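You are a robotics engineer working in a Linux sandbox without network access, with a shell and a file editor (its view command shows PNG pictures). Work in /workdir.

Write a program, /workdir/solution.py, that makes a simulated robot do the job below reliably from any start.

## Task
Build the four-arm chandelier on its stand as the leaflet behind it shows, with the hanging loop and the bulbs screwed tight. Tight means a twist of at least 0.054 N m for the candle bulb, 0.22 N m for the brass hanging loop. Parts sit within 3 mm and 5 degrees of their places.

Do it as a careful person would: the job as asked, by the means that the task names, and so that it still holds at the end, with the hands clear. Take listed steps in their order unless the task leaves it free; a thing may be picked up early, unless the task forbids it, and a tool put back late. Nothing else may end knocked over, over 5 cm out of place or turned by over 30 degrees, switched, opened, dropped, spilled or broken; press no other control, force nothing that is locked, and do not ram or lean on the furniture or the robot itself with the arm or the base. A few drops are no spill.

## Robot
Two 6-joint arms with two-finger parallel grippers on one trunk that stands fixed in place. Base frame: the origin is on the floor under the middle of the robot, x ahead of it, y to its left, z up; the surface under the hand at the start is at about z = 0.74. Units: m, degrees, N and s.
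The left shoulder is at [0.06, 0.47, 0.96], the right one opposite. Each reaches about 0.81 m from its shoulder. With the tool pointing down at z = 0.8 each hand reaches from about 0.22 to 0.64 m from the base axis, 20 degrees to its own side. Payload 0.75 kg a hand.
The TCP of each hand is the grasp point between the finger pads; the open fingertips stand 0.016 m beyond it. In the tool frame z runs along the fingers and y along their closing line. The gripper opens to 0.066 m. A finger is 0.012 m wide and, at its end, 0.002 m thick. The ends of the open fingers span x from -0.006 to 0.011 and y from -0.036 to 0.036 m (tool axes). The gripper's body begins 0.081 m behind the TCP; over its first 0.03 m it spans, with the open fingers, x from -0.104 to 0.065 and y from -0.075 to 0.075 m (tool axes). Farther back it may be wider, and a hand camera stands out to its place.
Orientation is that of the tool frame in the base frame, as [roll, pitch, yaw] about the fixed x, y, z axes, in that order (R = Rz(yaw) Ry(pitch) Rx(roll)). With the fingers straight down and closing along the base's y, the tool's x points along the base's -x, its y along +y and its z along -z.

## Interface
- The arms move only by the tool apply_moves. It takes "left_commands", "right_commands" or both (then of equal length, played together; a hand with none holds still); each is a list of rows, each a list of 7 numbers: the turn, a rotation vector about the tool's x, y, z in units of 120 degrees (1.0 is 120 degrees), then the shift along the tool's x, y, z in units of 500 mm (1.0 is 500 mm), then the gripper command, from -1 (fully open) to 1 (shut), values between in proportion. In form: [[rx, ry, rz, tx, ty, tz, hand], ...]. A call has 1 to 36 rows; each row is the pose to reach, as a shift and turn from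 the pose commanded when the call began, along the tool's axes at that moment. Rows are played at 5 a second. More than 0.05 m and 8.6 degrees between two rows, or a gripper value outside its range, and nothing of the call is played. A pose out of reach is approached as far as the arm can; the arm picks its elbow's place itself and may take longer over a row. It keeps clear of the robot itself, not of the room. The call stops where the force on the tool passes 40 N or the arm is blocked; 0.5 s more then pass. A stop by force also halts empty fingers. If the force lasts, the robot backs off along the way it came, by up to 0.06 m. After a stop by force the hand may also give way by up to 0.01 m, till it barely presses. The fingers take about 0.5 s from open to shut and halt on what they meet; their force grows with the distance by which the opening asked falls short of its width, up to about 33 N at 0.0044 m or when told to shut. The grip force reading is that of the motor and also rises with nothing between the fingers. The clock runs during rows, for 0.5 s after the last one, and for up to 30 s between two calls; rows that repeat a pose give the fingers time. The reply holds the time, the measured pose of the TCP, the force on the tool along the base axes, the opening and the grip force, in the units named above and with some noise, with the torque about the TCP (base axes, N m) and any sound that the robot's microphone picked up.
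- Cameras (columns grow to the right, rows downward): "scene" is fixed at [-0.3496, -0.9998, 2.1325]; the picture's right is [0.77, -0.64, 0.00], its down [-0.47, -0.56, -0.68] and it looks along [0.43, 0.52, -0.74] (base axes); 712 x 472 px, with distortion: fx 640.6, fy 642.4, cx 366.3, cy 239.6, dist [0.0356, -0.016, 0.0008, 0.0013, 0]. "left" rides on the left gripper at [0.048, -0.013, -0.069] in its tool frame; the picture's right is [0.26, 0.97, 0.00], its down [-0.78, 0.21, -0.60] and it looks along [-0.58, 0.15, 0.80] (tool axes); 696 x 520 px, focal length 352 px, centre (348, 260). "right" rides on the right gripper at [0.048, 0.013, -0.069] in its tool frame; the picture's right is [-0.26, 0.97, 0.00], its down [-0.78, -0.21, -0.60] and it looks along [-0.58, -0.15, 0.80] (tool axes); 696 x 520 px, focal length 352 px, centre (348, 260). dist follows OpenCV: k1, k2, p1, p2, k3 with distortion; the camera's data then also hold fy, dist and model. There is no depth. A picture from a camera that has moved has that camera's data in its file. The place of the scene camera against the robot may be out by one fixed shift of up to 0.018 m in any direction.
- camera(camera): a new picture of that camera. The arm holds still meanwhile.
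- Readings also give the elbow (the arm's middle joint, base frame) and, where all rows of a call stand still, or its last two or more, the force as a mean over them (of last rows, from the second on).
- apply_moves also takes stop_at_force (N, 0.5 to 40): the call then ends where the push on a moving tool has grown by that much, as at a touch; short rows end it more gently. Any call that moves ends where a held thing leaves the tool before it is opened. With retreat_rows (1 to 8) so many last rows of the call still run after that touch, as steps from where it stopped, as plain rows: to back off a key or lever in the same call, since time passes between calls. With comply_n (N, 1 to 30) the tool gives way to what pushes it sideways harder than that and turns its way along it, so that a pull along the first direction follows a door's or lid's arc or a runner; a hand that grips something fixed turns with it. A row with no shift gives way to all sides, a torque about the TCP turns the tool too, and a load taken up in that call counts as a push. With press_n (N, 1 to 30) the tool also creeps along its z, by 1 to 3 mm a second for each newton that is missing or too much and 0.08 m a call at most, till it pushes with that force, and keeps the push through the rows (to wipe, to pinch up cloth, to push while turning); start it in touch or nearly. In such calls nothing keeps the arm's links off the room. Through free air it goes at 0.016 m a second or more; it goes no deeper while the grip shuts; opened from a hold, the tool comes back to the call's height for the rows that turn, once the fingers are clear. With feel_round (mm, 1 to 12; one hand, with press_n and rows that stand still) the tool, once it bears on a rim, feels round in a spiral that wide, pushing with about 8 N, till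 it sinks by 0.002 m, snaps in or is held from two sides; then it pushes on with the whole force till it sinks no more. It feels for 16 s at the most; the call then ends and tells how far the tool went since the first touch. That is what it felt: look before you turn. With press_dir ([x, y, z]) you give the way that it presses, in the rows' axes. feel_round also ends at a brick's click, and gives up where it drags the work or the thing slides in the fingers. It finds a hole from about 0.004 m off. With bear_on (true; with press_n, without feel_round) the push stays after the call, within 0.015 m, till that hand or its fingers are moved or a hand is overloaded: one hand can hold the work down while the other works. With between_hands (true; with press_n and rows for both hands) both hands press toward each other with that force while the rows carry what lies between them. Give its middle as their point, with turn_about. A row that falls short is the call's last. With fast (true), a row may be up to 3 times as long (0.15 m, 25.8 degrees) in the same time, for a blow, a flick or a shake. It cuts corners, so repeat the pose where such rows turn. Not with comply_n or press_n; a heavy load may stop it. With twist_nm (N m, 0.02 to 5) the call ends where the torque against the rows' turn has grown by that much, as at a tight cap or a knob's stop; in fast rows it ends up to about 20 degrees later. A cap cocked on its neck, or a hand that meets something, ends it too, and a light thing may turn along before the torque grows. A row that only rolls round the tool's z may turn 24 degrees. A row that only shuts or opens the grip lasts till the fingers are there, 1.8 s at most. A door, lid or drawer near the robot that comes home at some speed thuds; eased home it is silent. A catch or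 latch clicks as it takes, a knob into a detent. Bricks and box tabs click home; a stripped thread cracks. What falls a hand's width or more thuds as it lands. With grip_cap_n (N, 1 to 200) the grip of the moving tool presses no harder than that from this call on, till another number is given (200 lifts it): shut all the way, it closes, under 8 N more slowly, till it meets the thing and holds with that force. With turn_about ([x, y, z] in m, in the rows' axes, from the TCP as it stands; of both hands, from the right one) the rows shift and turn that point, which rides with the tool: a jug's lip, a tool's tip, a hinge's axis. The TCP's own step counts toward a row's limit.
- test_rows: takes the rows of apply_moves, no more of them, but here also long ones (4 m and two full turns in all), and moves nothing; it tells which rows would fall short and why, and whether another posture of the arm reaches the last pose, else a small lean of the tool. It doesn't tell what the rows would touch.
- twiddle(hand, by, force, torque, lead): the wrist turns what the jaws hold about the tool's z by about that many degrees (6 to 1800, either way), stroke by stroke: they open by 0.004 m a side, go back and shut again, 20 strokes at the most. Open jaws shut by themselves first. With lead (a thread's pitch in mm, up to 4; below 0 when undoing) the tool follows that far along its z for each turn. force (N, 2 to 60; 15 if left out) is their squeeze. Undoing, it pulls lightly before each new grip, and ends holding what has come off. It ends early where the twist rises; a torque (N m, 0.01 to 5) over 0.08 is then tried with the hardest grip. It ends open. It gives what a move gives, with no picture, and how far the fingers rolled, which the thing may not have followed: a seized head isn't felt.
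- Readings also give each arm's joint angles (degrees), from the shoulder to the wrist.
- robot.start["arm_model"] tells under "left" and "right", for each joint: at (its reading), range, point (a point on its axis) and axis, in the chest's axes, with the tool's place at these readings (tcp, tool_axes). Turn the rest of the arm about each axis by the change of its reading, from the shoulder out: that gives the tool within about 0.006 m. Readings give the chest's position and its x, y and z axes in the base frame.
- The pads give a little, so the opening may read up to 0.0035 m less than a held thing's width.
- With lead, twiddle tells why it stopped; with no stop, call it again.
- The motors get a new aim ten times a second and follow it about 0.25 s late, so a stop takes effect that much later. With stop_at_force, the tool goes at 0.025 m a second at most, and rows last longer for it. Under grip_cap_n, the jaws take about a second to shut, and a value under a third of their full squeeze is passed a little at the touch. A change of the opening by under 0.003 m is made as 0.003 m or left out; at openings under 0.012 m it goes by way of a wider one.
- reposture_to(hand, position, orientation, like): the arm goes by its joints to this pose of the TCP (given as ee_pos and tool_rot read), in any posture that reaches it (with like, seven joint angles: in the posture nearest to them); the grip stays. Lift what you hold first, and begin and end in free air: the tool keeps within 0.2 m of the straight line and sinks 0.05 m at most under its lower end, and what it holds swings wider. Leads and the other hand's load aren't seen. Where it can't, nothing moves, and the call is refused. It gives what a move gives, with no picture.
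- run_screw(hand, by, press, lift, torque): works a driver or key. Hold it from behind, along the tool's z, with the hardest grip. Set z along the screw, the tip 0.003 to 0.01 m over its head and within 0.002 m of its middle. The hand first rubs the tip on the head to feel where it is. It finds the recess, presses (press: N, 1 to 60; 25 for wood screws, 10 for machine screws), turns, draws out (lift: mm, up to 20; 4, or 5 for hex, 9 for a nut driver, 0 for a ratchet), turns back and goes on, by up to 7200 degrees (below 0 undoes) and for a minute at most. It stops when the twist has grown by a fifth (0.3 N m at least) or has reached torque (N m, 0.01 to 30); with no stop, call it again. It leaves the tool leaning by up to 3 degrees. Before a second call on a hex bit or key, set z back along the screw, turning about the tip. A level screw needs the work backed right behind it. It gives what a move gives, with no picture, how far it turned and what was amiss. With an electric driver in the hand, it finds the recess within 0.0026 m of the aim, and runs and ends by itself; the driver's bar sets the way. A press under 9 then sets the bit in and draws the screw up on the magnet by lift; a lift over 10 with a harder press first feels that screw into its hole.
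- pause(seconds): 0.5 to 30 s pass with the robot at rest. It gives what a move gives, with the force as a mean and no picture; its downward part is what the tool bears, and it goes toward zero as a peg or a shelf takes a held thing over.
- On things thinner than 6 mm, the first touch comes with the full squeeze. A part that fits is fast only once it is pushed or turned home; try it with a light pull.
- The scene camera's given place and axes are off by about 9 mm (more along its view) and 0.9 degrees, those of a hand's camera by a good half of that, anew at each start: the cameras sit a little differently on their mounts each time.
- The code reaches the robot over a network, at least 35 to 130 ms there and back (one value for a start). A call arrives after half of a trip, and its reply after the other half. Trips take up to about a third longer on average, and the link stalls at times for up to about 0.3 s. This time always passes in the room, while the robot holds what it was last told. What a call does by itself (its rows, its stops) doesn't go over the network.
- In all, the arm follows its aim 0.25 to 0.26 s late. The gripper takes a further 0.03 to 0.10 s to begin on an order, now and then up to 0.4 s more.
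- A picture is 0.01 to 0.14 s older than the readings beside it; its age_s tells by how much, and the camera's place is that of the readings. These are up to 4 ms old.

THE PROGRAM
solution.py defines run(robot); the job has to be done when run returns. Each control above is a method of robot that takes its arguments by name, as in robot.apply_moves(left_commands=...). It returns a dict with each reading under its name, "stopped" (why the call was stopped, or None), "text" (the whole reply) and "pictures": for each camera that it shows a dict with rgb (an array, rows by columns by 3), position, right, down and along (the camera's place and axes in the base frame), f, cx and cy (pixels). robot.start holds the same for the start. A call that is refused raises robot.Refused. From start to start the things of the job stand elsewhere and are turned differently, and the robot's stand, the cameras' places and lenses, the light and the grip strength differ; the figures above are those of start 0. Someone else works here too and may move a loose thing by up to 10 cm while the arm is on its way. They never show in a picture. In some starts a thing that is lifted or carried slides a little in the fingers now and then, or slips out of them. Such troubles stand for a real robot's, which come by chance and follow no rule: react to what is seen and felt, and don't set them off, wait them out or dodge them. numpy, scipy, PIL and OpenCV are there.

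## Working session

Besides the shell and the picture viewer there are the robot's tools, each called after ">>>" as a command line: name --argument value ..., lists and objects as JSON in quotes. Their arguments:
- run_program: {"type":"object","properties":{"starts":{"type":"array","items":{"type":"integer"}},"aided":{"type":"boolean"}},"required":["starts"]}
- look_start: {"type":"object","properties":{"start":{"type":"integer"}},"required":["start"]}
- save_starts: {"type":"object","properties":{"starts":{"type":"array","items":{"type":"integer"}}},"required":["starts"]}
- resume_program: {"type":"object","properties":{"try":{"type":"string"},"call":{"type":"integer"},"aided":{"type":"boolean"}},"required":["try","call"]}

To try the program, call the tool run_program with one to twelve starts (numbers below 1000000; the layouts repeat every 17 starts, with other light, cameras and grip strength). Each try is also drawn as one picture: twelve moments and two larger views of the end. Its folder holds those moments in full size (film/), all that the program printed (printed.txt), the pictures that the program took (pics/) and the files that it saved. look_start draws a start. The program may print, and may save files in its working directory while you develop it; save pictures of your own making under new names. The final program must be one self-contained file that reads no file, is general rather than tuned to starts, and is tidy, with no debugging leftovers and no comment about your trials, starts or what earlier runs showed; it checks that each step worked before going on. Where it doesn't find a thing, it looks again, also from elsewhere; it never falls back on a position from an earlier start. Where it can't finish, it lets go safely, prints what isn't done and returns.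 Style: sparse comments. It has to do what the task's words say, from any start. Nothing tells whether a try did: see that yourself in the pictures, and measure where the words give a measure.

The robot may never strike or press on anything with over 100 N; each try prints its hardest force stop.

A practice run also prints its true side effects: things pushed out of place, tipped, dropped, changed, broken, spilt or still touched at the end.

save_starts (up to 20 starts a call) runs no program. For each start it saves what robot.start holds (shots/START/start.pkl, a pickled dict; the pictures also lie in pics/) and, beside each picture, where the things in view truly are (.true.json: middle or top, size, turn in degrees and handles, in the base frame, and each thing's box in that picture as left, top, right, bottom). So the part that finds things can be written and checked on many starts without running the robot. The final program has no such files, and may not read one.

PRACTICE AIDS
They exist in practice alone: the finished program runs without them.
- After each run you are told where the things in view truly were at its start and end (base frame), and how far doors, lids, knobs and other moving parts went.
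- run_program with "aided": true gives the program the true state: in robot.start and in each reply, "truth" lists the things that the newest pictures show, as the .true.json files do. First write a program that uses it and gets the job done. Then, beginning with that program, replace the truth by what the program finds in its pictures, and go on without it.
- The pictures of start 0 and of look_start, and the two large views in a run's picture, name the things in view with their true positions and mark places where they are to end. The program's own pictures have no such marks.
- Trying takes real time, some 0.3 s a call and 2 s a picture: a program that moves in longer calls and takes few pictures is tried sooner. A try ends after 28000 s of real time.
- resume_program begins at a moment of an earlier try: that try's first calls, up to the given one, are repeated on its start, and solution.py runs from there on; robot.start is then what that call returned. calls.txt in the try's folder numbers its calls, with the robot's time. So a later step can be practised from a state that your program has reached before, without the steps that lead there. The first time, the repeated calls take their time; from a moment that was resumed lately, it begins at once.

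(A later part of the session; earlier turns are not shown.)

```bash
cd /workdir && cat dev/s40_world.py
```

```text
# ---------------------------------------------------------------- estimation

UNSEEN = 0.3


def spread(shift, angle):
    """Standard deviations of a twist from mm and degrees, each one number or three."""
    return np.r_[np.broadcast_to(shift, 3) * MM, np.broadcast_to(angle, 3) * DEG]


def about(point, R=np.eye(3)):
    """Maps a twist about a point, along axes R, to the same motion about the base's origin."""
    return np.block([[R, np.cross(point, R, axisb=0, axisc=0)], [np.zeros((3, 3)), R]])


class Belief:
    """One Gaussian over the errors of both arms and the poses of all things."""
    SIZE = 200

    def __init__(self):
        self.cov = np.zeros((self.SIZE, self.SIZE))
        self.members = []

    def join(self, member, count):
        first = sum(len(m.ids) for m in self.members)
        self.members.append(member)
        return np.arange(first, first + count)

    def blur(self, ids, deviations, keep=1.0):
        self.cov[ids] *= keep
        self.cov[:, ids] *= keep
        self.cov[ids, ids] += np.square(deviations)

    def saved(self):
        return [m.value for m in self.members]

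    def state(self):
        return self.saved(), self.cov.copy()

    def restore(self, state):
        self.move(state[0], np.zeros(self.SIZE))
        self.cov = state[1].copy()

    def move(self, saved, change):
        for member, value in zip(self.members, saved):
            member.value = member.changed(value, change[member.ids])


class Thing:
    """A pose in the frame of its parent: the base (None), a hand or another thing."""
    changed = staticmethod(nudged)

    def __init__(self, belief, kind):
        self.belief, self.kind, self.shape = belief, kind, SHAPES[kind]
        self.ids = belief.join(self, 6)
        self.parent, self.value = None, np.eye(4)
        self.known, self.last, self.confirmed = False, None, False

    def put(self, T, deviations, parent=None):
        self.parent, self.value, self.known = parent, T, True
        self.belief.blur(self.ids, deviations, keep=0)

    def loosen(self, deviations, pivot=None):
        """Allows for a shift and a turn about a point of the parent's frame."""
        A = about(np.zeros(3) if pivot is None else pivot - self.value[:3, 3]) * deviations
        self.belief.cov[np.ix_(self.ids, self.ids)] += A @ A.T

    def lose(self):
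        self.last, self.known = self.middle(), False

    def carriers(self):
        """The thing and those on which it rides."""
        return [self] + (self.parent.carriers() if isinstance(self.parent, Thing) else [])

    def pose(self):
        return self.parent.pose() @ self.value if self.parent else self.value

    def jacobian(self):
        J = self.parent.jacobian().copy() if self.parent else np.zeros((6, Belief.SIZE))
        J[:, self.ids] = about(self.pose()[:3, 3], self.parent.pose()[:3, :3] if self.parent else np.eye(3))
        return J

    def attach(self, parent):
        """Changes the parent and keeps both the pose and what is known about it."""
        T, J = self.pose(), self.jacobian()
        self.parent, self.value = parent, inv(parent.pose()) @ T if parent else T
        new = self.jacobian()
        own = new[:, self.ids].copy()
        new[:, self.ids] = 0
        A = np.eye(Belief.SIZE)
        A[self.ids] = np.linalg.solve(own, J - new)
        self.belief.cov = A @ self.belief.cov @ A.T

    def middle(self):
        return apply(self.pose(), self.shape.middle)


class Limb:
    """Where a hand truly is: offsets of the joints, the base and the camera, and a slack that fades as it moves."""
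    changed = staticmethod(np.add)
    SLACK = spread(0.5, 0.1)
    PRIOR = np.r_[0.8, 0.8, 0.8, 3.0, 2.0, 1.5, spread((5, 4, 3), 0.4), spread(5, 0.25), SLACK]

    def __init__(self, belief, side):
        self.belief, self.side = belief, side
        self.ids, self.value = belief.join(self, 24), np.zeros(24)
        belief.blur(self.ids, self.PRIOR)
        self.mount = pose((0.0477, 0.0126 * MIRROR[side], -0.0694), rz(90 + 14.85 * MIRROR[side]) @ rx(-36.6))
        self.q, self.width, self.q_seen = np.zeros(6), OPEN, np.zeros(6)
        self.cached = None, None

    def base(self, value):
        return nudged(pose(SHOULDER[self.side]), value[6:12]) @ pose(-SHOULDER[self.side])

    def pose(self, q=None, value=None):
        q, value = self.q if q is None else q, self.value if value is None else value
        return nudged(self.base(value) @ forward(self.side, q + value[:6]), value[18:])

    def joints_for(self, T):
        return inverse(self.side, inv(self.base(self.value)) @ nudged(T, -self.value[18:])) - self.value[:6]

    def camera(self, q=None):
        return self.pose(q) @ self.lens()

    def lens(self):
        return nudged(self.mount, self.value[12:18])

    def jacobian(self):
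        if not np.array_equal(self.cached[0], self.q):
            T, J = self.pose(), np.zeros((6, Belief.SIZE))
            J[:, self.ids] = about(T[:3, 3]) @ np.array(
                [twist_between(T, self.pose(value=self.value + step)) for step in np.eye(24) * 1e-4]).T / 1e-4
            self.cached = self.q, J
        return self.cached[1]

    def camera_jacobian(self):
        J = self.jacobian().copy()
        J[:, self.ids[12:18]] = about(self.camera()[:3, 3], self.pose()[:3, :3])
        return J

    def fade(self):
        keep = np.exp(-norm(self.q - self.q_seen) / 25 - 0.02)
        self.value = np.r_[self.value[:18], self.value[18:] * keep]
        self.belief.blur(self.ids[18:], self.SLACK * np.sqrt(1 - keep ** 2), keep)
        self.belief.blur(self.ids[:18], self.PRIOR[:18] * 0.006)
        self.q_seen = self.q


class Finger:
    kind, shape = "finger", FINGERTIP

    def __init__(self, hand, sign):
        self.hand, self.sign = hand, sign

    def pose(self):
        return self.hand.pose() @ pose((0, self.sign * self.hand.width / 2, 0), np.diag([1, self.sign, 1]))

    def jacobian(self):
        return self.hand.jacobian()


class View(Picture):
    def __init__(self, hand, data, q):
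        super().__init__(data)
        self.hand, self.width, self.q = hand, hand.width, q

    def camera(self):
        return self.hand.camera(self.q)

    def agreement(self, things, least=25):
        """The share of the things' outlines that lies on edges; UNSEEN if too little of them is in view."""
        sizes = {thing: len(self.outlines[thing]) for thing in things if thing in self.outlines}
        total = sum(sizes.values())
        return sum(size * self.support[thing] for thing, size in sizes.items()) / total if total > least else UNSEEN

    def fingers(self):
        back = inv(self.hand.pose(self.q))
        return lambda X: finger_distance(apply(back, X), self.width) - 0.8 * MM


class Outline:
    """The visible edges of a shape in one view, kept in the shape's own frame."""

    def __init__(self, view, shape, T, others, camera=None, cell=4):
        self.view = weakref.proxy(view)
        camera = view.camera() if camera is None else camera
        eye = camera[:3, 3]
        self.points, self.normals = shape.contour(apply(inv(T), eye))
        X, u, n, _ = self.seen(camera, T)
        inside = np.flatnonzero(view.holds(u) & ((X - eye) @ camera[:3, 2] > 0.02))
        keep = inside[spaced(u[inside], n[inside], cell)]
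        self.whole = len(keep) * len(u) / max(len(inside), 1)
        if len(keep):
            rays = X[keep] - eye
            blockers = [] if shape is FINGERTIP else [view.fingers(), placed(shape, T)]
            for other in others:
                to = other.middle() - eye
                if (norm(rays * np.clip(rays @ to / (rays * rays).sum(1), 0, 1)[:, None] - to) < other.shape.reach).any():
                    blockers.append(placed(other.shape, other.pose()))
            keep = keep[~hidden(X[keep], eye, blockers)] if blockers else keep
        self.points, self.normals = self.points[keep], self.normals[keep]

    def __len__(self):
        return len(self.points)

    def seen(self, camera, T):
        """Points, pixels, normals in the picture, and how far each edge moves per twist of the shape."""
        X, M = apply(T, self.points), self.normals @ T[:3, :3].T
        u, depth = self.view.project(camera, X)
        across = M @ camera[:3, :2]
        slope = M * (self.view.f / np.maximum(depth, 0.01) / np.maximum(norm(across), 0.1))[:, None]
        return X, u, unit(across), np.hstack([slope, np.cross(X, slope)])

    def measure(self, camera, T, width):
        """Rows, offsets and weights of the edges found within about width pixels."""
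        _, u, n, rows = self.seen(camera, T)
        offsets, weights = self.view.edges_near(u, n, width)
        noise = 0.35 ** 2 + (0.12 * MM * norm(rows[:, :3])) ** 2 + (width - 1) ** 2 / 4
        weights = weights / (1 + (1.5 * offsets / width) ** 2) ** 2 / noise
        return rows, offsets, weights / (3 + len(u) / 60)

    def support(self, camera, T):
        """The share of the outline that lies on edges of the picture."""
        _, u, n, rows = self.seen(camera, T)
        offsets, weights = self.view.edges_near(u, n, 1.5)
        width = np.hypot(0.9, 0.25 * MM * norm(rows[:, :3]))
        return np.mean(np.minimum(2 * weights, 1) * np.exp(-0.5 * (offsets / width) ** 2))


def search(view, camera, X, n, cov, extra=None, count=500):
    """The twist, drawn from cov, that lays the points X best on edges; a cross-entropy search."""
    rng = np.random.default_rng(0)
    pick = rng.permutation(len(X))[:200]
    X, n = X[pick], n[pick]
    scales, axes = np.linalg.eigh(cov)
    basis = axes * np.sqrt(scales.clip(0))
    mean, root = np.zeros(6), np.eye(6) * 1.2
    for _ in range(8):
        draws = mean + rng.normal(size=(count, 6)) @ root.T
        draws[0] = mean
        twists = draws @ basis.T
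        centre = X.mean(0)
        shifts = twists[:, :3] + np.cross(twists[:, 3:], centre) + centre
        turns = Rotation.from_rotvec(twists[:, 3:]).as_matrix().transpose(0, 2, 1)
        u = view.project(camera, (X - centre) @ turns + shifts[:, None])[0]
        width = np.clip(0.45 * np.median(norm(u.std(0))), 1.5, 12)
        score = np.exp(-0.5 * (view.gaps(u, n) / width) ** 2).mean(1) - 0.003 * (draws ** 2).sum(1)
        if extra:
            score += extra(lambda Y: view.project(camera, (Y - centre) @ turns + shifts[:, None])[0])
        best = draws[np.argsort(-score)[:count // 35]]
        mean, root = best[:4].mean(0), np.linalg.cholesky(0.8 * np.cov(best.T) + 0.15 * root @ root.T)
    return basis @ mean


class World:
    def __init__(self):
        self.belief = Belief()
        self.tray = Thing(self.belief, "tray")
        self.parts = [Thing(self.belief, kind) for kind, count in COUNTS.items() for _ in range(count)]
        self.body, self.leaflet = self.parts[0], None

    def things(self, *but):
        return [t for t in [self.tray] + self.parts if all(c.known for c in t.carriers()) and t not in but]

    def obstacles(self, *but):
        """The known things, and a lost chandelier where it was last seen."""
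        lost = not self.body.known and self.body.last is not None
        return self.things(*but) + [t for t in self.parts if lost and t not in but and self.body in t.carriers()
                                    and (t.known or t is self.body)]

    def tray_edge(self, X):
        """How far points lie within the tray's nearest edge, and the way out over it."""
        local = apply(inv(self.tray.pose()), X)[..., :2]
        depth = self.tray.shape.high[:2] - np.abs(local)
        return depth.min(-1), (np.sign(local) * (depth == depth.min(-1)[..., None])) @ self.tray.pose()[:3, :2].T

    def ground(self, X):
        local = apply(inv(self.tray.pose()), X)[..., :2]
        return np.where((np.abs(local) < self.tray.shape.high[:2]).all(-1), TRAY, TABLE)

    def absorb(self, view, hint=None):
        """Corrects the belief by one picture."""
        hand, belief = view.hand, self.belief
        now, (hand.q, hand.width) = (hand.q, hand.width), (view.q, view.width)
        hand.fade()
        before, tries = belief.state(), []
        for doubt in (0, 0.25):
            belief.restore(before)
            belief.blur(hand.ids[:12], hand.PRIOR[:12] * doubt)
            self.correct(view, hint)
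            agreement = view.agreement([t for t in self.things() if t.parent is not hand], 100)
            tries.append((agreement - doubt / 4, belief.state(), view.outlines, view.support))
            if agreement > 0.55 or agreement == UNSEEN:
                break
        _, best, view.outlines, view.support = max(tries, key=lambda entry: entry[0])
        belief.restore(best)
        view.over_tray = inv(self.tray.pose()) @ view.camera()
        hand.q, hand.width = now

    def spot(self, view, thing, plays, pivot=None, witnesses=None):
        """Takes a picture in, giving a thing more and more play until it fits; says how well it does."""
        view.hand.fade()
        before, tries = self.belief.state(), []
        for k, play in enumerate(plays):
            self.belief.restore(before)
            thing.loosen(play, pivot)
            self.absorb(view)
            agreement = view.agreement(witnesses or [thing])
            tries.append((agreement - 0.06 * k, agreement, self.belief.state(), view.outlines, view.support))
            if agreement > 0.55 or agreement == UNSEEN:
                break
        _, agreement, best, view.outlines, view.support = max(tries, key=lambda entry: entry[0])
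        self.belief.restore(best)
        return agreement

    def correct(self, view, extra):
        hand, belief = view.hand, self.belief
        saved, change = belief.saved(), np.zeros(Belief.SIZE)
        cov = belief.cov.copy()
        fingers = [Finger(hand, 1), Finger(hand, -1)] if hand.width > 0.06 else []
        things = fingers + self.things()

        def outline(thing):
            return Outline(view, thing.shape, thing.pose(), [] if thing in fingers else self.things(thing))

        outlines = {t: o for t in things for o in [outline(t)] if len(o) >= 10}
        relative = {t: t.jacobian() - hand.camera_jacobian() for t in things}

        def doubt(thing):
            rows = outlines[thing].seen(hand.camera(), thing.pose())[3]
            return np.sqrt(np.mean((rows @ relative[thing] @ cov @ relative[thing].T * rows).sum(1)))

        def align(mover, group, extra):
            nonlocal change, cov
            J = relative[mover]
            X, n = (np.vstack(v) for v in zip(*[outlines[t].seen(hand.camera(), t.pose())[:3:2] for t in group]))
            S = J @ cov @ J.T
            twist = search(view, hand.camera(), X, n, S, extra, 3000 if extra else 500)
            gain = cov @ J.T @ np.linalg.pinv(S, 1e-12)
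            change, cov = change + gain @ twist, cov - 0.999 * gain @ J @ cov
            belief.move(saved, change)

        def unsure(thing):
            scales = np.repeat([1, thing.shape.reach / 3], 3)
            return isinstance(thing.parent, Limb) or np.diag(cov)[thing.ids] @ scales ** 2 > (2 * MM) ** 2

        groups = {mover: [] for mover in things}
        for thing in outlines:
            groups[fingers[0] if thing in fingers else next(filter(unsure, thing.carriers()), self.tray)].append(thing)
        for mover, group in groups.items():
            if group and max(map(doubt, group)) > 2.5:
                align(mover, group, extra if mover is self.tray else None)
                outlines.update({t: o for t in group for o in [outline(t)] if len(o) >= 10})

        used = dict(outlines)
        for width in (3, 2.5, 2, 1.5, 1.3, 1.3):
            camera = hand.camera()
            H, b = np.zeros_like(cov), np.zeros(Belief.SIZE)
            for thing, edges in used.items():
                rows, offsets, weights = edges.measure(camera, thing.pose(), width)
                J = relative[thing]
                information = rows.T @ (rows * weights[:, None])
                H += J.T @ information @ J
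                b += J.T @ (rows.T @ (weights * offsets) + information @ J @ change)
            cov = np.linalg.solve(np.eye(Belief.SIZE) + belief.cov @ H, belief.cov)
            change = cov @ b
            belief.move(saved, change)
            if width < 2:
                support = {t: o.support(hand.camera(), t.pose()) for t, o in outlines.items()}
                used = {t: o for t, o in outlines.items() if support[t] > 0.3}
        belief.cov = (cov + cov.T) / 2
        view.outlines, view.support = outlines, support
```

```bash
cd /workdir && cat dev/s50_find.py; cat dev/mk.sh
```

```text
# ---------------------------------------------------------------- finding things

WOOD, GREEN = np.array([0.13, 0.24]), np.array([-0.14, 0.04])


def tints(view):
    """Logarithms of red to green, green to blue, and of the brightness."""
    r, g, b = np.log(cv2.GaussianBlur(view.rgb, (0, 0), 1).astype(np.float32) + 8).transpose(2, 0, 1)
    return np.dstack([r - g, g - b, g])


def colour_cast(views):
    """The shift of tint that lays the commonest colours on those of the tray and the table."""
    pixels = np.vstack([tints(v)[::3, ::3].reshape(-1, 3) for v in views])
    counts = np.histogram2d(*pixels[pixels[:, 2] > 4.2, :2].T, 200, [(-0.5, 0.5)] * 2)[0]
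    counts = ndimage.gaussian_filter(counts, 2)
    shifts = np.indices((49, 49)).reshape(2, -1).T - 24
    score = np.prod([counts[tuple((shifts + int(100) + (c * 200).astype(int)).T)] for c in (WOOD, GREEN)], axis=0)
    return shifts[score.argmax()] / 200


def near(tint, centre, widths):
    return np.exp(-0.5 * (((tint[..., :2] - centre) / widths) ** 2).sum(-1)).astype(np.float32)


def tray_hint(view, tray):
    """Scores a guess by wood inside the tray's rim and the table's green outside."""
    tint = tints(view)[..., :2] - view.hand.cast
    wood = cv2.GaussianBlur(near(tint, WOOD, (0.04, 0.05)) - near(tint, GREEN, (0.05, 0.04)), (0, 0), 2)
    grid = np.mgrid[-0.19:0.2:0.02, -0.47:0.48:0.02, 0:1].reshape(3, -1).T
    depth = (tray.shape.high[:2] - np.abs(grid[:, :2])).min(1)
    X = apply(tray.pose(), grid[depth < 0.06])
    sign = np.sign(depth[depth < 0.06]).astype(np.float32)
    return lambda project: (lambda u: 2 * (view.sample(wood, u) * view.holds(u) * sign).mean(1))(project(X))


def ramp(x, low, high):
    return np.clip((x - low) / (high - low), 0, 1)


def paints(view):
    """For each paint, how much every second pixel looks like it."""
    tint = tints(view)[::2, ::2] - [*view.hand.cast, 0]
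    red, yellow, light = tint.transpose(2, 0, 1)
    wood = near(tint, WOOD, (0.03, 0.04)) > 0.5
    light = light - (np.median(light[wood]) if wood.sum() > 500 else 5.1)
    white = ramp(-np.abs(red - 0.01), -0.08, -0.05) * ramp(-np.abs(yellow - 0.06), -0.18, -0.13) * ramp(light, -0.6, -0.3)
    glare = np.maximum(ramp(light, 0.25, 0.4), view.rgb[::2, ::2, 1] > 250)
    brass = np.maximum(ramp(yellow - 0.5 * red, 0.24, 0.36) * ramp(red, -0.1, -0.02), 0.8 * glare)
    black = ramp(-light, 0.6, 0.9)
    paper = cv2.morphologyEx(1.0 * (np.abs(red) < 0.07) * (light > 0.12), cv2.MORPH_CLOSE, np.ones((9, 9)))
    ivory = ramp(-np.abs(red - 0.015), -0.1, -0.07) * ramp(-np.abs(yellow - 0.1), -0.22, -0.17)
    return {"white": white, "ivory": ivory, "paper": paper, "brass": brass, "arm": np.maximum(brass, black),
            "body": np.max([brass, black, ramp(red - 0.3 * yellow, 0.1, 0.15)], axis=0),
            "teal": ramp(-red, 0.25, 0.4) * ramp(-yellow, -0.2, -0.1),
            "amber": ramp(red, 0.2, 0.32) * ramp(yellow, 0.5, 0.8)}


def sphere(count):
    z = np.linspace(-1, 1, count + 2)[1:-1]
    angle = np.arange(count) * np.pi * (3 - 5 ** 0.5)
    return np.c_[np.cos(angle) * np.sqrt(1 - z * z), np.sin(angle) * np.sqrt(1 - z * z), z]


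SIGHTS = sphere(160)


@lru_cache(None)
def stencil(kind, sight):
    """Edge points, their normals and points within the outline, as seen from one side."""
    shape, way = SHAPES[kind], SIGHTS[sight]
    eye, across = shape.middle + 0.3 * way, np.linalg.svd(way[None])[2][1:].T
    X, N = shape.contour(eye)
    keep = spaced(X @ across + 0.3, N @ across, shape.reach / 25)
    keep = keep[~hidden(X[keep], eye, [shape.distance])]
    edges = farthest(np.c_[X[keep], N[keep] * 2 * MM], 80)
    skin = shape.skin[np.argsort(-shape.skin @ way)]
    skin = skin[spaced(skin @ across + 0.3, np.ones((len(skin), 2)), shape.reach / 20)]
    margin = cKDTree(X[keep] @ across).query(skin @ across)[0]
    return edges[:, :3], edges[:, 3:], farthest(skin[margin >= np.median(margin)], 24)


@lru_cache(None)
def rests(kind):
    """The ways in which a part can lie on level ground, standing first."""
    shape, rng, found = SHAPES[kind], np.random.default_rng(0), [ry(1.0 if kind == "arm" else 0)]
    arms = shape.hull - shape.skin.mean(0)
    for R in LYING[kind]:
        for size in np.geomspace(6, 0.3, 12):
            tries = Rotation.from_rotvec(rng.normal(size=(40, 3)) * [1, 1, 0] * size * DEG).as_matrix() @ R
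            R = max([R, *tries], key=lambda R: (arms @ R[2]).min())
        found.append(R)
    return found


class Finder:
    """Looks for parts in a set of views whose cameras are known."""
    STEP = 5 * MM

    def __init__(self, world, views):
        self.world, self.views = world, views
        self.cameras = [world.tray.pose() @ v.over_tray for v in views]
        self.paints = [{name: (255 * p).astype(np.uint8) for name, p in paints(v).items()} for v in views]
        self.free = [self.beside_fingers(v, c) for v, c in zip(views, self.cameras)]
        if world.leaflet is None:
            world.leaflet = self.leaflet()
        for k, free in enumerate(self.free):
            free[self.sheet(k, world.leaflet) > 0] = 0
        for thing in world.things(world.tray):
            self.cover(thing)

    @staticmethod
    def beside_fingers(view, camera):
        pixels = np.mgrid[:view.size[1]:4, :view.size[0]:4][::-1].transpose(1, 2, 0)
        rays = np.insert((pixels - view.centre) / view.f, 2, 1, axis=2)
        fingers = view.fingers()
        free = np.min([fingers(apply(camera, rays * depth)) for depth in np.arange(0.012, 0.11, 0.004)], axis=0) > MM
        return free.repeat(2, 0).repeat(2, 1).astype(np.uint8)

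    def sheet(self, k, T):
        corners = LEAFLET.middle + LEAFLET.half * [[-1, -1, -1], [-1, 1, -1], [-1, 1, 1], [-1, -1, 1]]
        u, depth = self.views[k].project(self.cameras[k], apply(T, corners))
        mask = np.zeros_like(self.free[k])
        return cv2.fillPoly(mask, [(u * 8).astype(np.int32)], 255, cv2.LINE_AA, 4) if depth.min() > 0.02 else mask

    def leaflet(self):
        papers = [(p["paper"] / np.float32(128) - 1) * free for p, free in zip(self.paints, self.free)]

        def standing(p):
            return self.world.tray.pose() @ pose((p[0], p[1], TABLE - TRAY), rz(p[2] * 100) @ ry(p[3] * 100))

        def cost(p):
            return -sum((self.sheet(k, standing(p)) * paper).sum() for k, paper in enumerate(papers))

        best = min(([0.23, y, 0, 0.25] for y in np.arange(-0.2, 0.2, 0.05)), key=cost)
        for _ in range(2):
            simplex = np.vstack([best, best + 0.03 * np.eye(4)])
            best = minimize(cost, best, method="Nelder-Mead", options={"initial_simplex": simplex, "maxfev": 150}).x
        return standing(best)

    def cover(self, thing):
        for view, camera, free in zip(self.views, self.cameras, self.free):
            u, depth = view.project(camera, apply(thing.pose(), thing.shape.skin))
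            u, depth = u[view.holds(u, 0)], depth[view.holds(u, 0)]
            if len(u):
                mask = np.zeros_like(free)
                mask[tuple((u[:, ::-1] / 2).astype(int).T)] = 1
                size = int(min(2 * MM * view.f / np.median(depth), 15))
                free[cv2.morphologyEx(mask, cv2.MORPH_CLOSE, np.ones((size | 1,) * 2, np.uint8)) > 0] = 0

    def read(self, k, image, u):
        at = (np.clip(u, 0, self.views[k].size - 2) / 2 + 0.25).astype(int)
        return image[at[..., 1], at[..., 0]] * self.views[k].holds(u)

    def painted(self, kind, X, size=3):
        """How well all views agree that the part's paint is at these points."""
        seen, total = 0, 0.2
        for k, view in enumerate(self.views):
            u = view.project(self.cameras[k], X)[0]
            free = self.read(k, self.free[k], u)
            paint = cv2.blur(cv2.dilate(self.paints[k][PAINT[kind]] * self.free[k], np.ones((size, size))), (size, size))
            seen, total = seen + free * self.read(k, paint, u) / 255, total + free
        return seen / total

    def likeness(self, kind, poses, blur=None):
        """Scores poses by paint, and by edges within blur of the outline's if that is given."""
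        middles = poses[:, :3, :3] @ SHAPES[kind].middle + poses[:, :3, 3]
        sums = np.zeros((4, len(poses)))
        for k, (view, camera) in enumerate(zip(self.views, self.cameras)):
            u, depth = view.project(camera, middles)
            shown = np.flatnonzero(view.holds(u, -20) & (depth > 0.03))
            if not len(shown):
                continue
            T, weight = poses[shown], np.minimum(0.35 / depth[shown], 1.5) ** 2
            sights = (np.einsum("ni,nij->nj", camera[:3, 3] - middles[shown], T[:, :3, :3]) @ SIGHTS.T).argmax(1)
            used, index = np.unique(sights, return_inverse=True)
            edges, normals, faces = (np.array(a) for a in zip(*[stencil(kind, s) for s in used]))
            turns = T[:, :3, :3].transpose(0, 2, 1)
            u = view.project(camera, faces[index] @ turns + T[:, None, :3, 3])[0]
            free = self.read(k, self.free[k], u)
            sums[:2, shown] += weight * np.mean([free * self.read(k, self.paints[k][PAINT[kind]], u) / 255, free], axis=2)
            if blur:
                u, depth = view.project(camera, edges[index] @ turns + T[:, None, :3, 3])
                gaps = view.gaps(u, normals[index] @ (turns @ camera[:3, :2]))
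                free = self.read(k, self.free[k], u)
                close = np.exp(-0.5 * gaps ** 2 / (0.9 ** 2 + (blur * view.f / np.maximum(depth, 0.03)) ** 2))
                sums[2:, shown] += weight * np.mean([free * close, free], axis=2)
        paint, edges = sums[0::2] / (sums[1::2] + 0.15)
        return edges * ramp(paint, -0.2, 0.8) if blur else paint

    def grounded(self, kind, turns, points):
        """Poses with the part's core over these points and its lowest point on the tray or the table."""
        poses = np.tile(np.eye(4), (len(points), 1, 1))
        poses[:, :3, :3], poses[:, :3, 3] = turns, points - turns @ (np.array(CORE[kind]) * MM)
        for T in np.array_split(poses, len(poses) // 2000 + 1):
            X = SHAPES[kind].hull @ T[:, :3, :3].transpose(0, 2, 1) + T[:, None, :3, 3]
            T[:, 2, 3] += (self.world.ground(X) - X[..., 2]).max(1)
        return poses

    def guesses(self, kind, rest, grid):
        core = rest[2] @ (np.array(CORE[kind]) * MM) - (SHAPES[kind].hull @ rest[2]).min()
        grid = grid + UP * (self.world.ground(grid) + core - grid[:, 2])[:, None]
        paint = self.painted(kind, grid)
        grid = grid[np.argsort(-paint)[:min((paint > 0.45).sum(), 1200)]]
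        period = SYMMETRY.get(kind, 0) if abs(rest[2, 2]) > 0.99 else 180 if kind == "sleeve" else 360
        yaws = np.arange(0, max(period, 1), 7.5 if kind in ("arm", "body") else 15)
        inside, outward = self.world.tray_edge(grid)
        brink, level = np.abs(inside) < SHAPES[kind].reach, np.ones(len(grid), bool)
        attitudes = [(level, np.eye(3), rest)]
        if kind == "arm" and rest[2, 2] > 0.99:
            attitudes += [(brink, np.eye(3), ry(tilt)) for tilt in (-9, 13)]
        elif kind != "body":
            brink &= (inside < 4 * MM) | (kind == "arm")
            attitudes += [(brink, Rotation.from_rotvec(np.cross(UP, outward[brink]) * tilt * DEG).as_matrix(), rest)
                          for tilt in (11, 22, 33) if brink.any()]
        poses = [self.grounded(kind, tilts @ rz(yaw) @ R, grid[chosen]) for (chosen, tilts, R), yaw in product(attitudes, yaws)
                 if chosen.any()]
        return np.vstack([np.zeros((0, 4, 4))] + [T[self.likeness(kind, T) > 0.5] for T in poses])

    def refined(self, kind, T):
        rng, middle = np.random.default_rng(0), SHAPES[kind].middle
        for size in (1, 0.6, 0.35):
            twists = rng.normal(size=(120, 6)) * spread((3, 3, 1), (3, 3, 6)) * size
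            twists[0] = 0
            poses = np.tile(T, (120, 1, 1))
            poses[:, :3, :3] = Rotation.from_rotvec(twists[:, 3:]).as_matrix() @ T[:3, :3]
            poses[:, :3, 3] = apply(T, middle) + twists[:, :3] - poses[:, :3, :3] @ middle
            scores = self.likeness(kind, poses, 1.5 * MM * size)
            T = poses[scores.argmax()]
        return T

    def polished(self, kind, start):
        """The pose fitted to the edges in all views, and how well it fits."""
        T, prior = start, np.diag(spread(3, 4) ** -2)
        for widths in ((2.5, 2, 1.5), (1.5, 1.3)):
            outlines = [(Outline(v, SHAPES[kind], T, self.world.things(), c), c) for v, c in zip(self.views, self.cameras)]
            outlines = [(o, c) for o, c in outlines if len(o) >= 10]
            for width in widths:
                H, b = prior, -prior @ twist_between(start, T)
                for outline, camera in outlines:
                    rows, offsets, weights = outline.measure(camera, T, width)
                    rows = rows @ about(T[:3, 3])
                    H, b = H + rows.T @ (rows * weights[:, None]), b + rows.T @ (weights * offsets)
                T = nudged(T, np.linalg.solve(H, b))
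        support = sum(len(o) * o.support(c, T) for o, c in outlines) / (sum(len(o) for o, _ in outlines) + 10)
        if kind in ("pan", "plate"):
            bore = self.painted(kind, apply(T, Lathe.ring(12) * 7.6 * MM + UP * (11 if kind == "plate" else 1.5) * MM), 1)
            support += (bore.mean() - 0.6) * (0.25 if kind == "plate" else -0.25)
        return support * ramp(self.likeness(kind, T[None])[0], -0.2, 0.75), T

    def turned(self, T):
        """The body's pose, turned from its former heading till its slots and the arms in them lie on edges."""
        body, slots = self.world.body, Shape(*SHAPES["body"].solids[1:])
        poses = pose(T[:3, 3], rz(heading(body.value[:, 0]) + np.arange(-45, 45, 1.5)))
        arms = [part for part in self.world.parts if part.parent is body and part.kind == "arm" and part.known]
        score = sum(self.likeness("arm", poses @ arm.value, 2 * MM) for arm in arms) + np.zeros(len(poses))
        for k, (view, camera) in enumerate(zip(self.views, self.cameras)):
            X = apply(poses, slots.points)
            u, depth = view.project(camera, X)
            along = unit(view.project(camera, X + slots.tangents @ poses[:, :3, :3].swapaxes(1, 2) * MM)[0] - u)
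            gaps = view.gaps(u, along[..., ::-1] * [1, -1]) * depth / view.f
            score += (np.exp(-0.5 * (gaps / (1.5 * MM)) ** 2) * self.read(k, self.free[k], u)).mean(1) / len(self.views)
        return poses[score.argmax()]

    def oddness(self, kind, rest, T):
        """How unlikely an attitude is: lying, overturned, or tipped with nothing to tip over."""
        inside = self.world.tray_edge(apply(T, SHAPES[kind].middle))[0]
        brink = -SHAPES[kind].reach < inside < (SHAPES[kind].reach if kind == "arm" else 6 * MM)
        lying = (0.2 if kind in RIVALS else 0.04) * (rest[2, 2] < 0.99)
        return lying + 0.15 * ramp(abs(lean(T) - lean(rest)), 6, 14) * (not brink)

    def lead(self, kind, T, score):
        """By how much a part's score beats that of the kind which looks like it, in the same place."""
        other = RIVALS[kind]
        return score - self.polished(other, self.refined(other, T))[0] - (0.07 if kind == "plate" else -0.09)

    def candidates(self, kind, attitudes, grid, count):
        """Scores and poses of the best fitting places."""
        found = []
        for rest in rests(kind)[attitudes]:
            poses = self.guesses(kind, rest, grid)
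            scores = np.concatenate([self.likeness(kind, T, 2.2 * MM) for T in np.array_split(poses, len(poses) // 2000 + 1)])
            middles = poses[:, :3, :3] @ SHAPES[kind].middle + poses[:, :3, 3]
            for _ in range(count):
                if scores.max(initial=0) > 0.3:
                    best = scores.argmax()
                    T = self.refined(kind, poses[best])
                    score, T = self.polished(kind, self.turned(T) if kind == "body" else T)
                    if kind in RIVALS and score > 0.4:
                        score *= self.lead(kind, T, score) > 0
                    found.append((score - self.oddness(kind, rest, T), T, kind))
                    scores[norm(middles - middles[best]) < min(0.8 * SHAPES[kind].reach, 0.025)] = 0
        return found

    def vacant(self, kind, T):
        X = apply(T, SHAPES[kind].skin[::3])
        return all(np.mean(placed(t.shape, t.pose())(X) < 1.5 * MM) < 0.2 for t in self.world.things(self.world.tray))

    def stand(self, thing, T):
        """Takes a found pose over; what is nearly upright on the ground stands on it."""
        ground = self.world.ground(T[:3, 3])
        if lean(T) < 5 and abs(T[2, 3] - ground) < 3 * MM and thing.kind != "arm":
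            loose = 0.1 if thing.kind == "body" else 1
            thing.put(pose((*T[:2, 3], ground), rz(heading(T[:, 0]))), spread((1.5, 1.5, 0.6 * loose), (loose, loose, 2)))
        else:
            X = apply(T, thing.shape.hull)
            sunk = (self.world.ground(X) - X[:, 2]).max()
            thing.put(shifted(T, UP * sunk * (abs(sunk) < 4 * MM)), spread((1.5, 1.5, 1), 2))

    def find(self, things, grid):
        """Gives the best fitting poses over the grid to those of the things that have none."""
        for group in (("body",), ("baluster", "bead"), ("plate", "pan"), ("arm",), ("bulb", "sleeve"), ("loop",)):
            pool = []
            for attitudes, enough in ((slice(1), 0.62), (slice(1, None), 0.45), (slice(None), 0.42)):
                missing = [t for t in things if t.kind in group and not t.known]
                for kind in dict.fromkeys(t.kind for t in missing):
                    pool += self.candidates(kind, attitudes, grid, len(missing) + 3)
                if DEBUG and missing: print('  ',group,enough,[(k[:3],round(float(s),2),round(lean(T)),*(T[:2,3]*1000).astype(int).tolist()) for s,T,k in sorted(pool,key=lambda e:-e[0]) if s>.3])
                for score, T, kind in sorted(pool, key=lambda entry: -entry[0]):
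                    thing = next((t for t in missing if t.kind == kind and not t.known), None)
                    if thing and score > enough and self.vacant(kind, T):
                        self.stand(thing, T)
                        thing.score=score
                        self.cover(thing)
#!/bin/bash
cd /workdir; cat dev/s[0-9][0-9]_*.py > solution.py
if [ -n "$1" ]; then cat dev/devtools.py dev/devrun.py $1 >> solution.py; fi
python -m py_compile solution.py
```

```bash
cd /workdir && grep -n "" runs/035_start213/log.txt | awk -F'#' '{split($2,a,"]"); if (a[1]>=663 && a[1]<=690) print}' | grep -v "settle\|look" | cut -c1-330; echo; grep -n "" runs/035_start320/log.txt | awk -F'#' '{split($2,a,"]"); if ((a[1]>=217 && a[1]<=262)||(a[1]>=633 && a[1]<=705)) print}' | grep -v "settle\|look" | cut -c1-200
```

```text
762:[1194 #663] locate 0.6292
763:[1194 #663] CHECKPOINT mount pan 0
764:[1194 #663] plan pan right cost 0.3359 take 0.2248 grip 3 fit
766:[1202 #666] grasp pan support 0.8330 moved [ 0.7 -1.  -0.  -0.   0.   0.1]
770:[1209 #671] shut 0.0013 width 0.0528 for 0.0540
772:[1211 #673] watch pan 0.7683 [ 1.3 -0.2 -0.5  0.2  0.2 -0.3]
773:[1211 #673] CHECKPOINT mount pan 0
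774:[1211 #673] deliver pan right 0.1146 fit
775:[1215 #674] STOP apply_moves {} stopped in row 9 (right hand): the held thing left the tool; the commanded pose is now the measured one | t: 1214.9 left_ee_pos: [0.2557, 0.4105, 1.0565] left_tool_rot: [-176.4, 2.0, 165.4] left_ft_force: [0.3, 0.4, -0.2] left_wrist_torque: [0.0, 0.0, 0.0] left_width: 0.0468 left_grip_force: 0
776:[1216 #675] PRINT Trying again: the way is blocked.
777:[1216 #675] CHECKPOINT mount pan 0
778:[1216 #675] deliver pan right 0.1146 fit
779:[1221 #678] PRINT Trying again: the pan slipped out of the fingers.
780:[1221 #678] CHECKPOINT mount pan 0
784:[1234 #684] MISSING pan
785:[1234 #684] MISSING pan
786:[1234 #684] MISSING pan
787:[1234 #684] MISSING pan
794:[1248 #690] found pan [ 0.462 -0.04   0.752] lean 0.0000 yaw 1 score 0.5500
795:[1248 #690] MISSING pan
796:[1248 #690] MISSING pan
797:[1248 #690] MISSING pan

296:[ 400 #217] rests arm 0.7919 [-0.  -0.   1.2  0.8  0.8 -0.3]
297:[ 400 #217] locate 0.7919
298:[ 400 #217] CHECKPOINT mount arm 3
305:[ 412 #223] found arm [0.416 0.045 0.759] lean 96.7000 yaw -125 score 0.7700
306:[ 412 #223] CHECKPOINT mount arm 3
307:[ 412 #223] swing 0.6192 right arm turn 18 -0.0400 from 5.1962 at [ 0.365 -0.149  0.752] was 9.0101 to [ 0.366 -0.19   0.752] stretch 0.0000 over 0.0000
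309:[ 422 #225] grasp arm support 0.7603 moved [-0.3  0.2  0.   0.   0.   0.4]
316:[ 432 #233] shut 0.0012 width 0.0178 for 0.0184
318:[ 443 #238] swung [ 0.354 -0.175  0.753] 24.2335
319:[ 443 #238] locate 0.8049
321:[ 447 #240] swung [ 0.354 -0.175  0.753] 24.2137
322:[ 447 #240] locate 0.8593
323:[ 447 #240] plan arm left cost 9.1980 take 0.0215 grip 172 put
325:[ 464 #243] grasp arm support 0.8301 moved [-0.2 -0.7 -0.   0.   0.  -0.2]
328:[ 469 #247] shut 0.0015 width 0.0074 for 0.0076
330:[ 471 #249] watch arm 0.8137 [ 4.7 -0.5  1.3 -0.8 -0.   5.6]
331:[ 471 #249] deliver arm left 9.1835 put
333:[ 481 #251] watch arm 0.8273 [ 0.2 -0.1  0.1 -0.1 -0.1  0.3]
334:[ 483 #253] down arm height -0.0011 drop 0
336:[ 486 #256] rests arm 0.7595 [ 1.1 -0.3 -0.1 -0.4 -0.8  0.2]
337:[ 486 #256] PRINT Trying again: no arm can be picked up.
338:[ 486 #256] CHECKPOINT mount arm 3
345:[ 502 #262] found arm [0.436 0.063 0.759] lean 96.4000 yaw 45 score 0.7100
346:[ 502 #262] CHECKPOINT mount arm 3
347:[ 502 #262] plan arm left cost 0.7900 take 0.0188 grip 172 meet
761:[1076 #633] rests sleeve 0.9393 [-1.   0.5  0.9  0.2  0.1 -0. ]
762:[1076 #633] locate 0.7819
763:[1076 #633] CHECKPOINT mount sleeve 3
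764:[1076 #633] plan bulb right cost 4.5303 take 0.0001 grip 7 put
766:[1082 #635] grasp bulb support 0.9415 moved [-0.  -0.4 -0.   0.  -0.  -0. ]
768:[1086 #638] shut 0.0004 width 0.0338 for 0.0356
770:[1088 #640] watch bulb 0.8812 [-0.6 -0.2  0.6  0.1 -0.7 -0. ]
771:[1088 #640] deliver bulb right 3.0281 put
773:[1090 #642] watch bulb 0.9001 [-0. -0.  0.  0.  0.  0.]
775:[1092 #644] watch bulb 0.8921 [ 0.  0. -0. -0.  0.  0.]
783:[1100 #652] probe bulb 0 miss 0.0023 depth 0.0118 off [-0.    -0.001] w 0.0000
785:[1100 #653] sunk bulb 0.8802 depth 0.0113 droop 0.5684 off [-0.001 -0.001] w 0.0000
786:[1102 #654] down bulb height -0.0009 drop 0
788:[1105 #657] rests bulb 0.9310 [ 0.6 -0.1 -0.4  0.1  0.6  0. ]
789:[1105 #657] plan bulb right cost 4.5301 take 0.0001 grip 7 put
791:[1108 #659] grasp bulb support 0.9489 moved [ 0.1  0.   0.2 -0.1 -0.1  0. ]
794:[1114 #663] shut 0.0016 width 0.0338 for 0.0356
796:[1116 #665] watch bulb 0.8847 [ 0.  -0.4 -0.2  0.3 -0.1 -0. ]
797:[1116 #665] deliver bulb right 3.0289 put
799:[1118 #667] watch bulb 0.8545 [-0.1  0.   0.  -0.  -0.1 -0. ]
801:[1119 #669] watch bulb 0.8540 [ 0.1  0.  -0.  -0.   0.   0. ]
809:[1128 #677] probe bulb 0 miss 0.0035 depth 0.0118 off [-0.    -0.001] w 0.0000
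811:[1128 #678] sunk bulb 0.8988 depth 0.0119 droop 1.1238 off [-0.001 -0.   ] w 0.0000
812:[1130 #679] down bulb height -0.0005 drop 0
814:[1133 #682] rests bulb 0.9628 [-0.2 -0.3  0.4  0.1 -0.1  0. ]
815:[1133 #682] plan bulb right cost 4.5307 take 0.0000 grip 7 put
817:[1136 #684] grasp bulb support 0.9191 moved [ 0.  -0.1 -0.4  0.1  0.2 -0. ]
824:[1146 #692] shut 0.0018 width 0.0331 for 0.0356
826:[1148 #694] watch bulb 0.8796 [-1.  -0.3  1.1  0.3 -1.   0. ]
827:[1148 #694] set down bulb 2.0795
828:[1157 #698] PRINT Trying again: no sleeve can be picked up.
829:[1157 #698] CHECKPOINT mount sleeve 3
836:[1167 #704] found sleeve [ 0.612 -0.37   0.752] lean 90.9000 yaw 88 score 0.4900
837:[1167 #704] found bulb [ 0.52  -0.333  0.752] lean 0.6000 yaw -5 score 0.4200
838:[1167 #704] CHECKPOINT mount sleeve 3
839:[1167 #704] plan sleeve right cost 4.7565 take 0.3174 grip 18 fit
```

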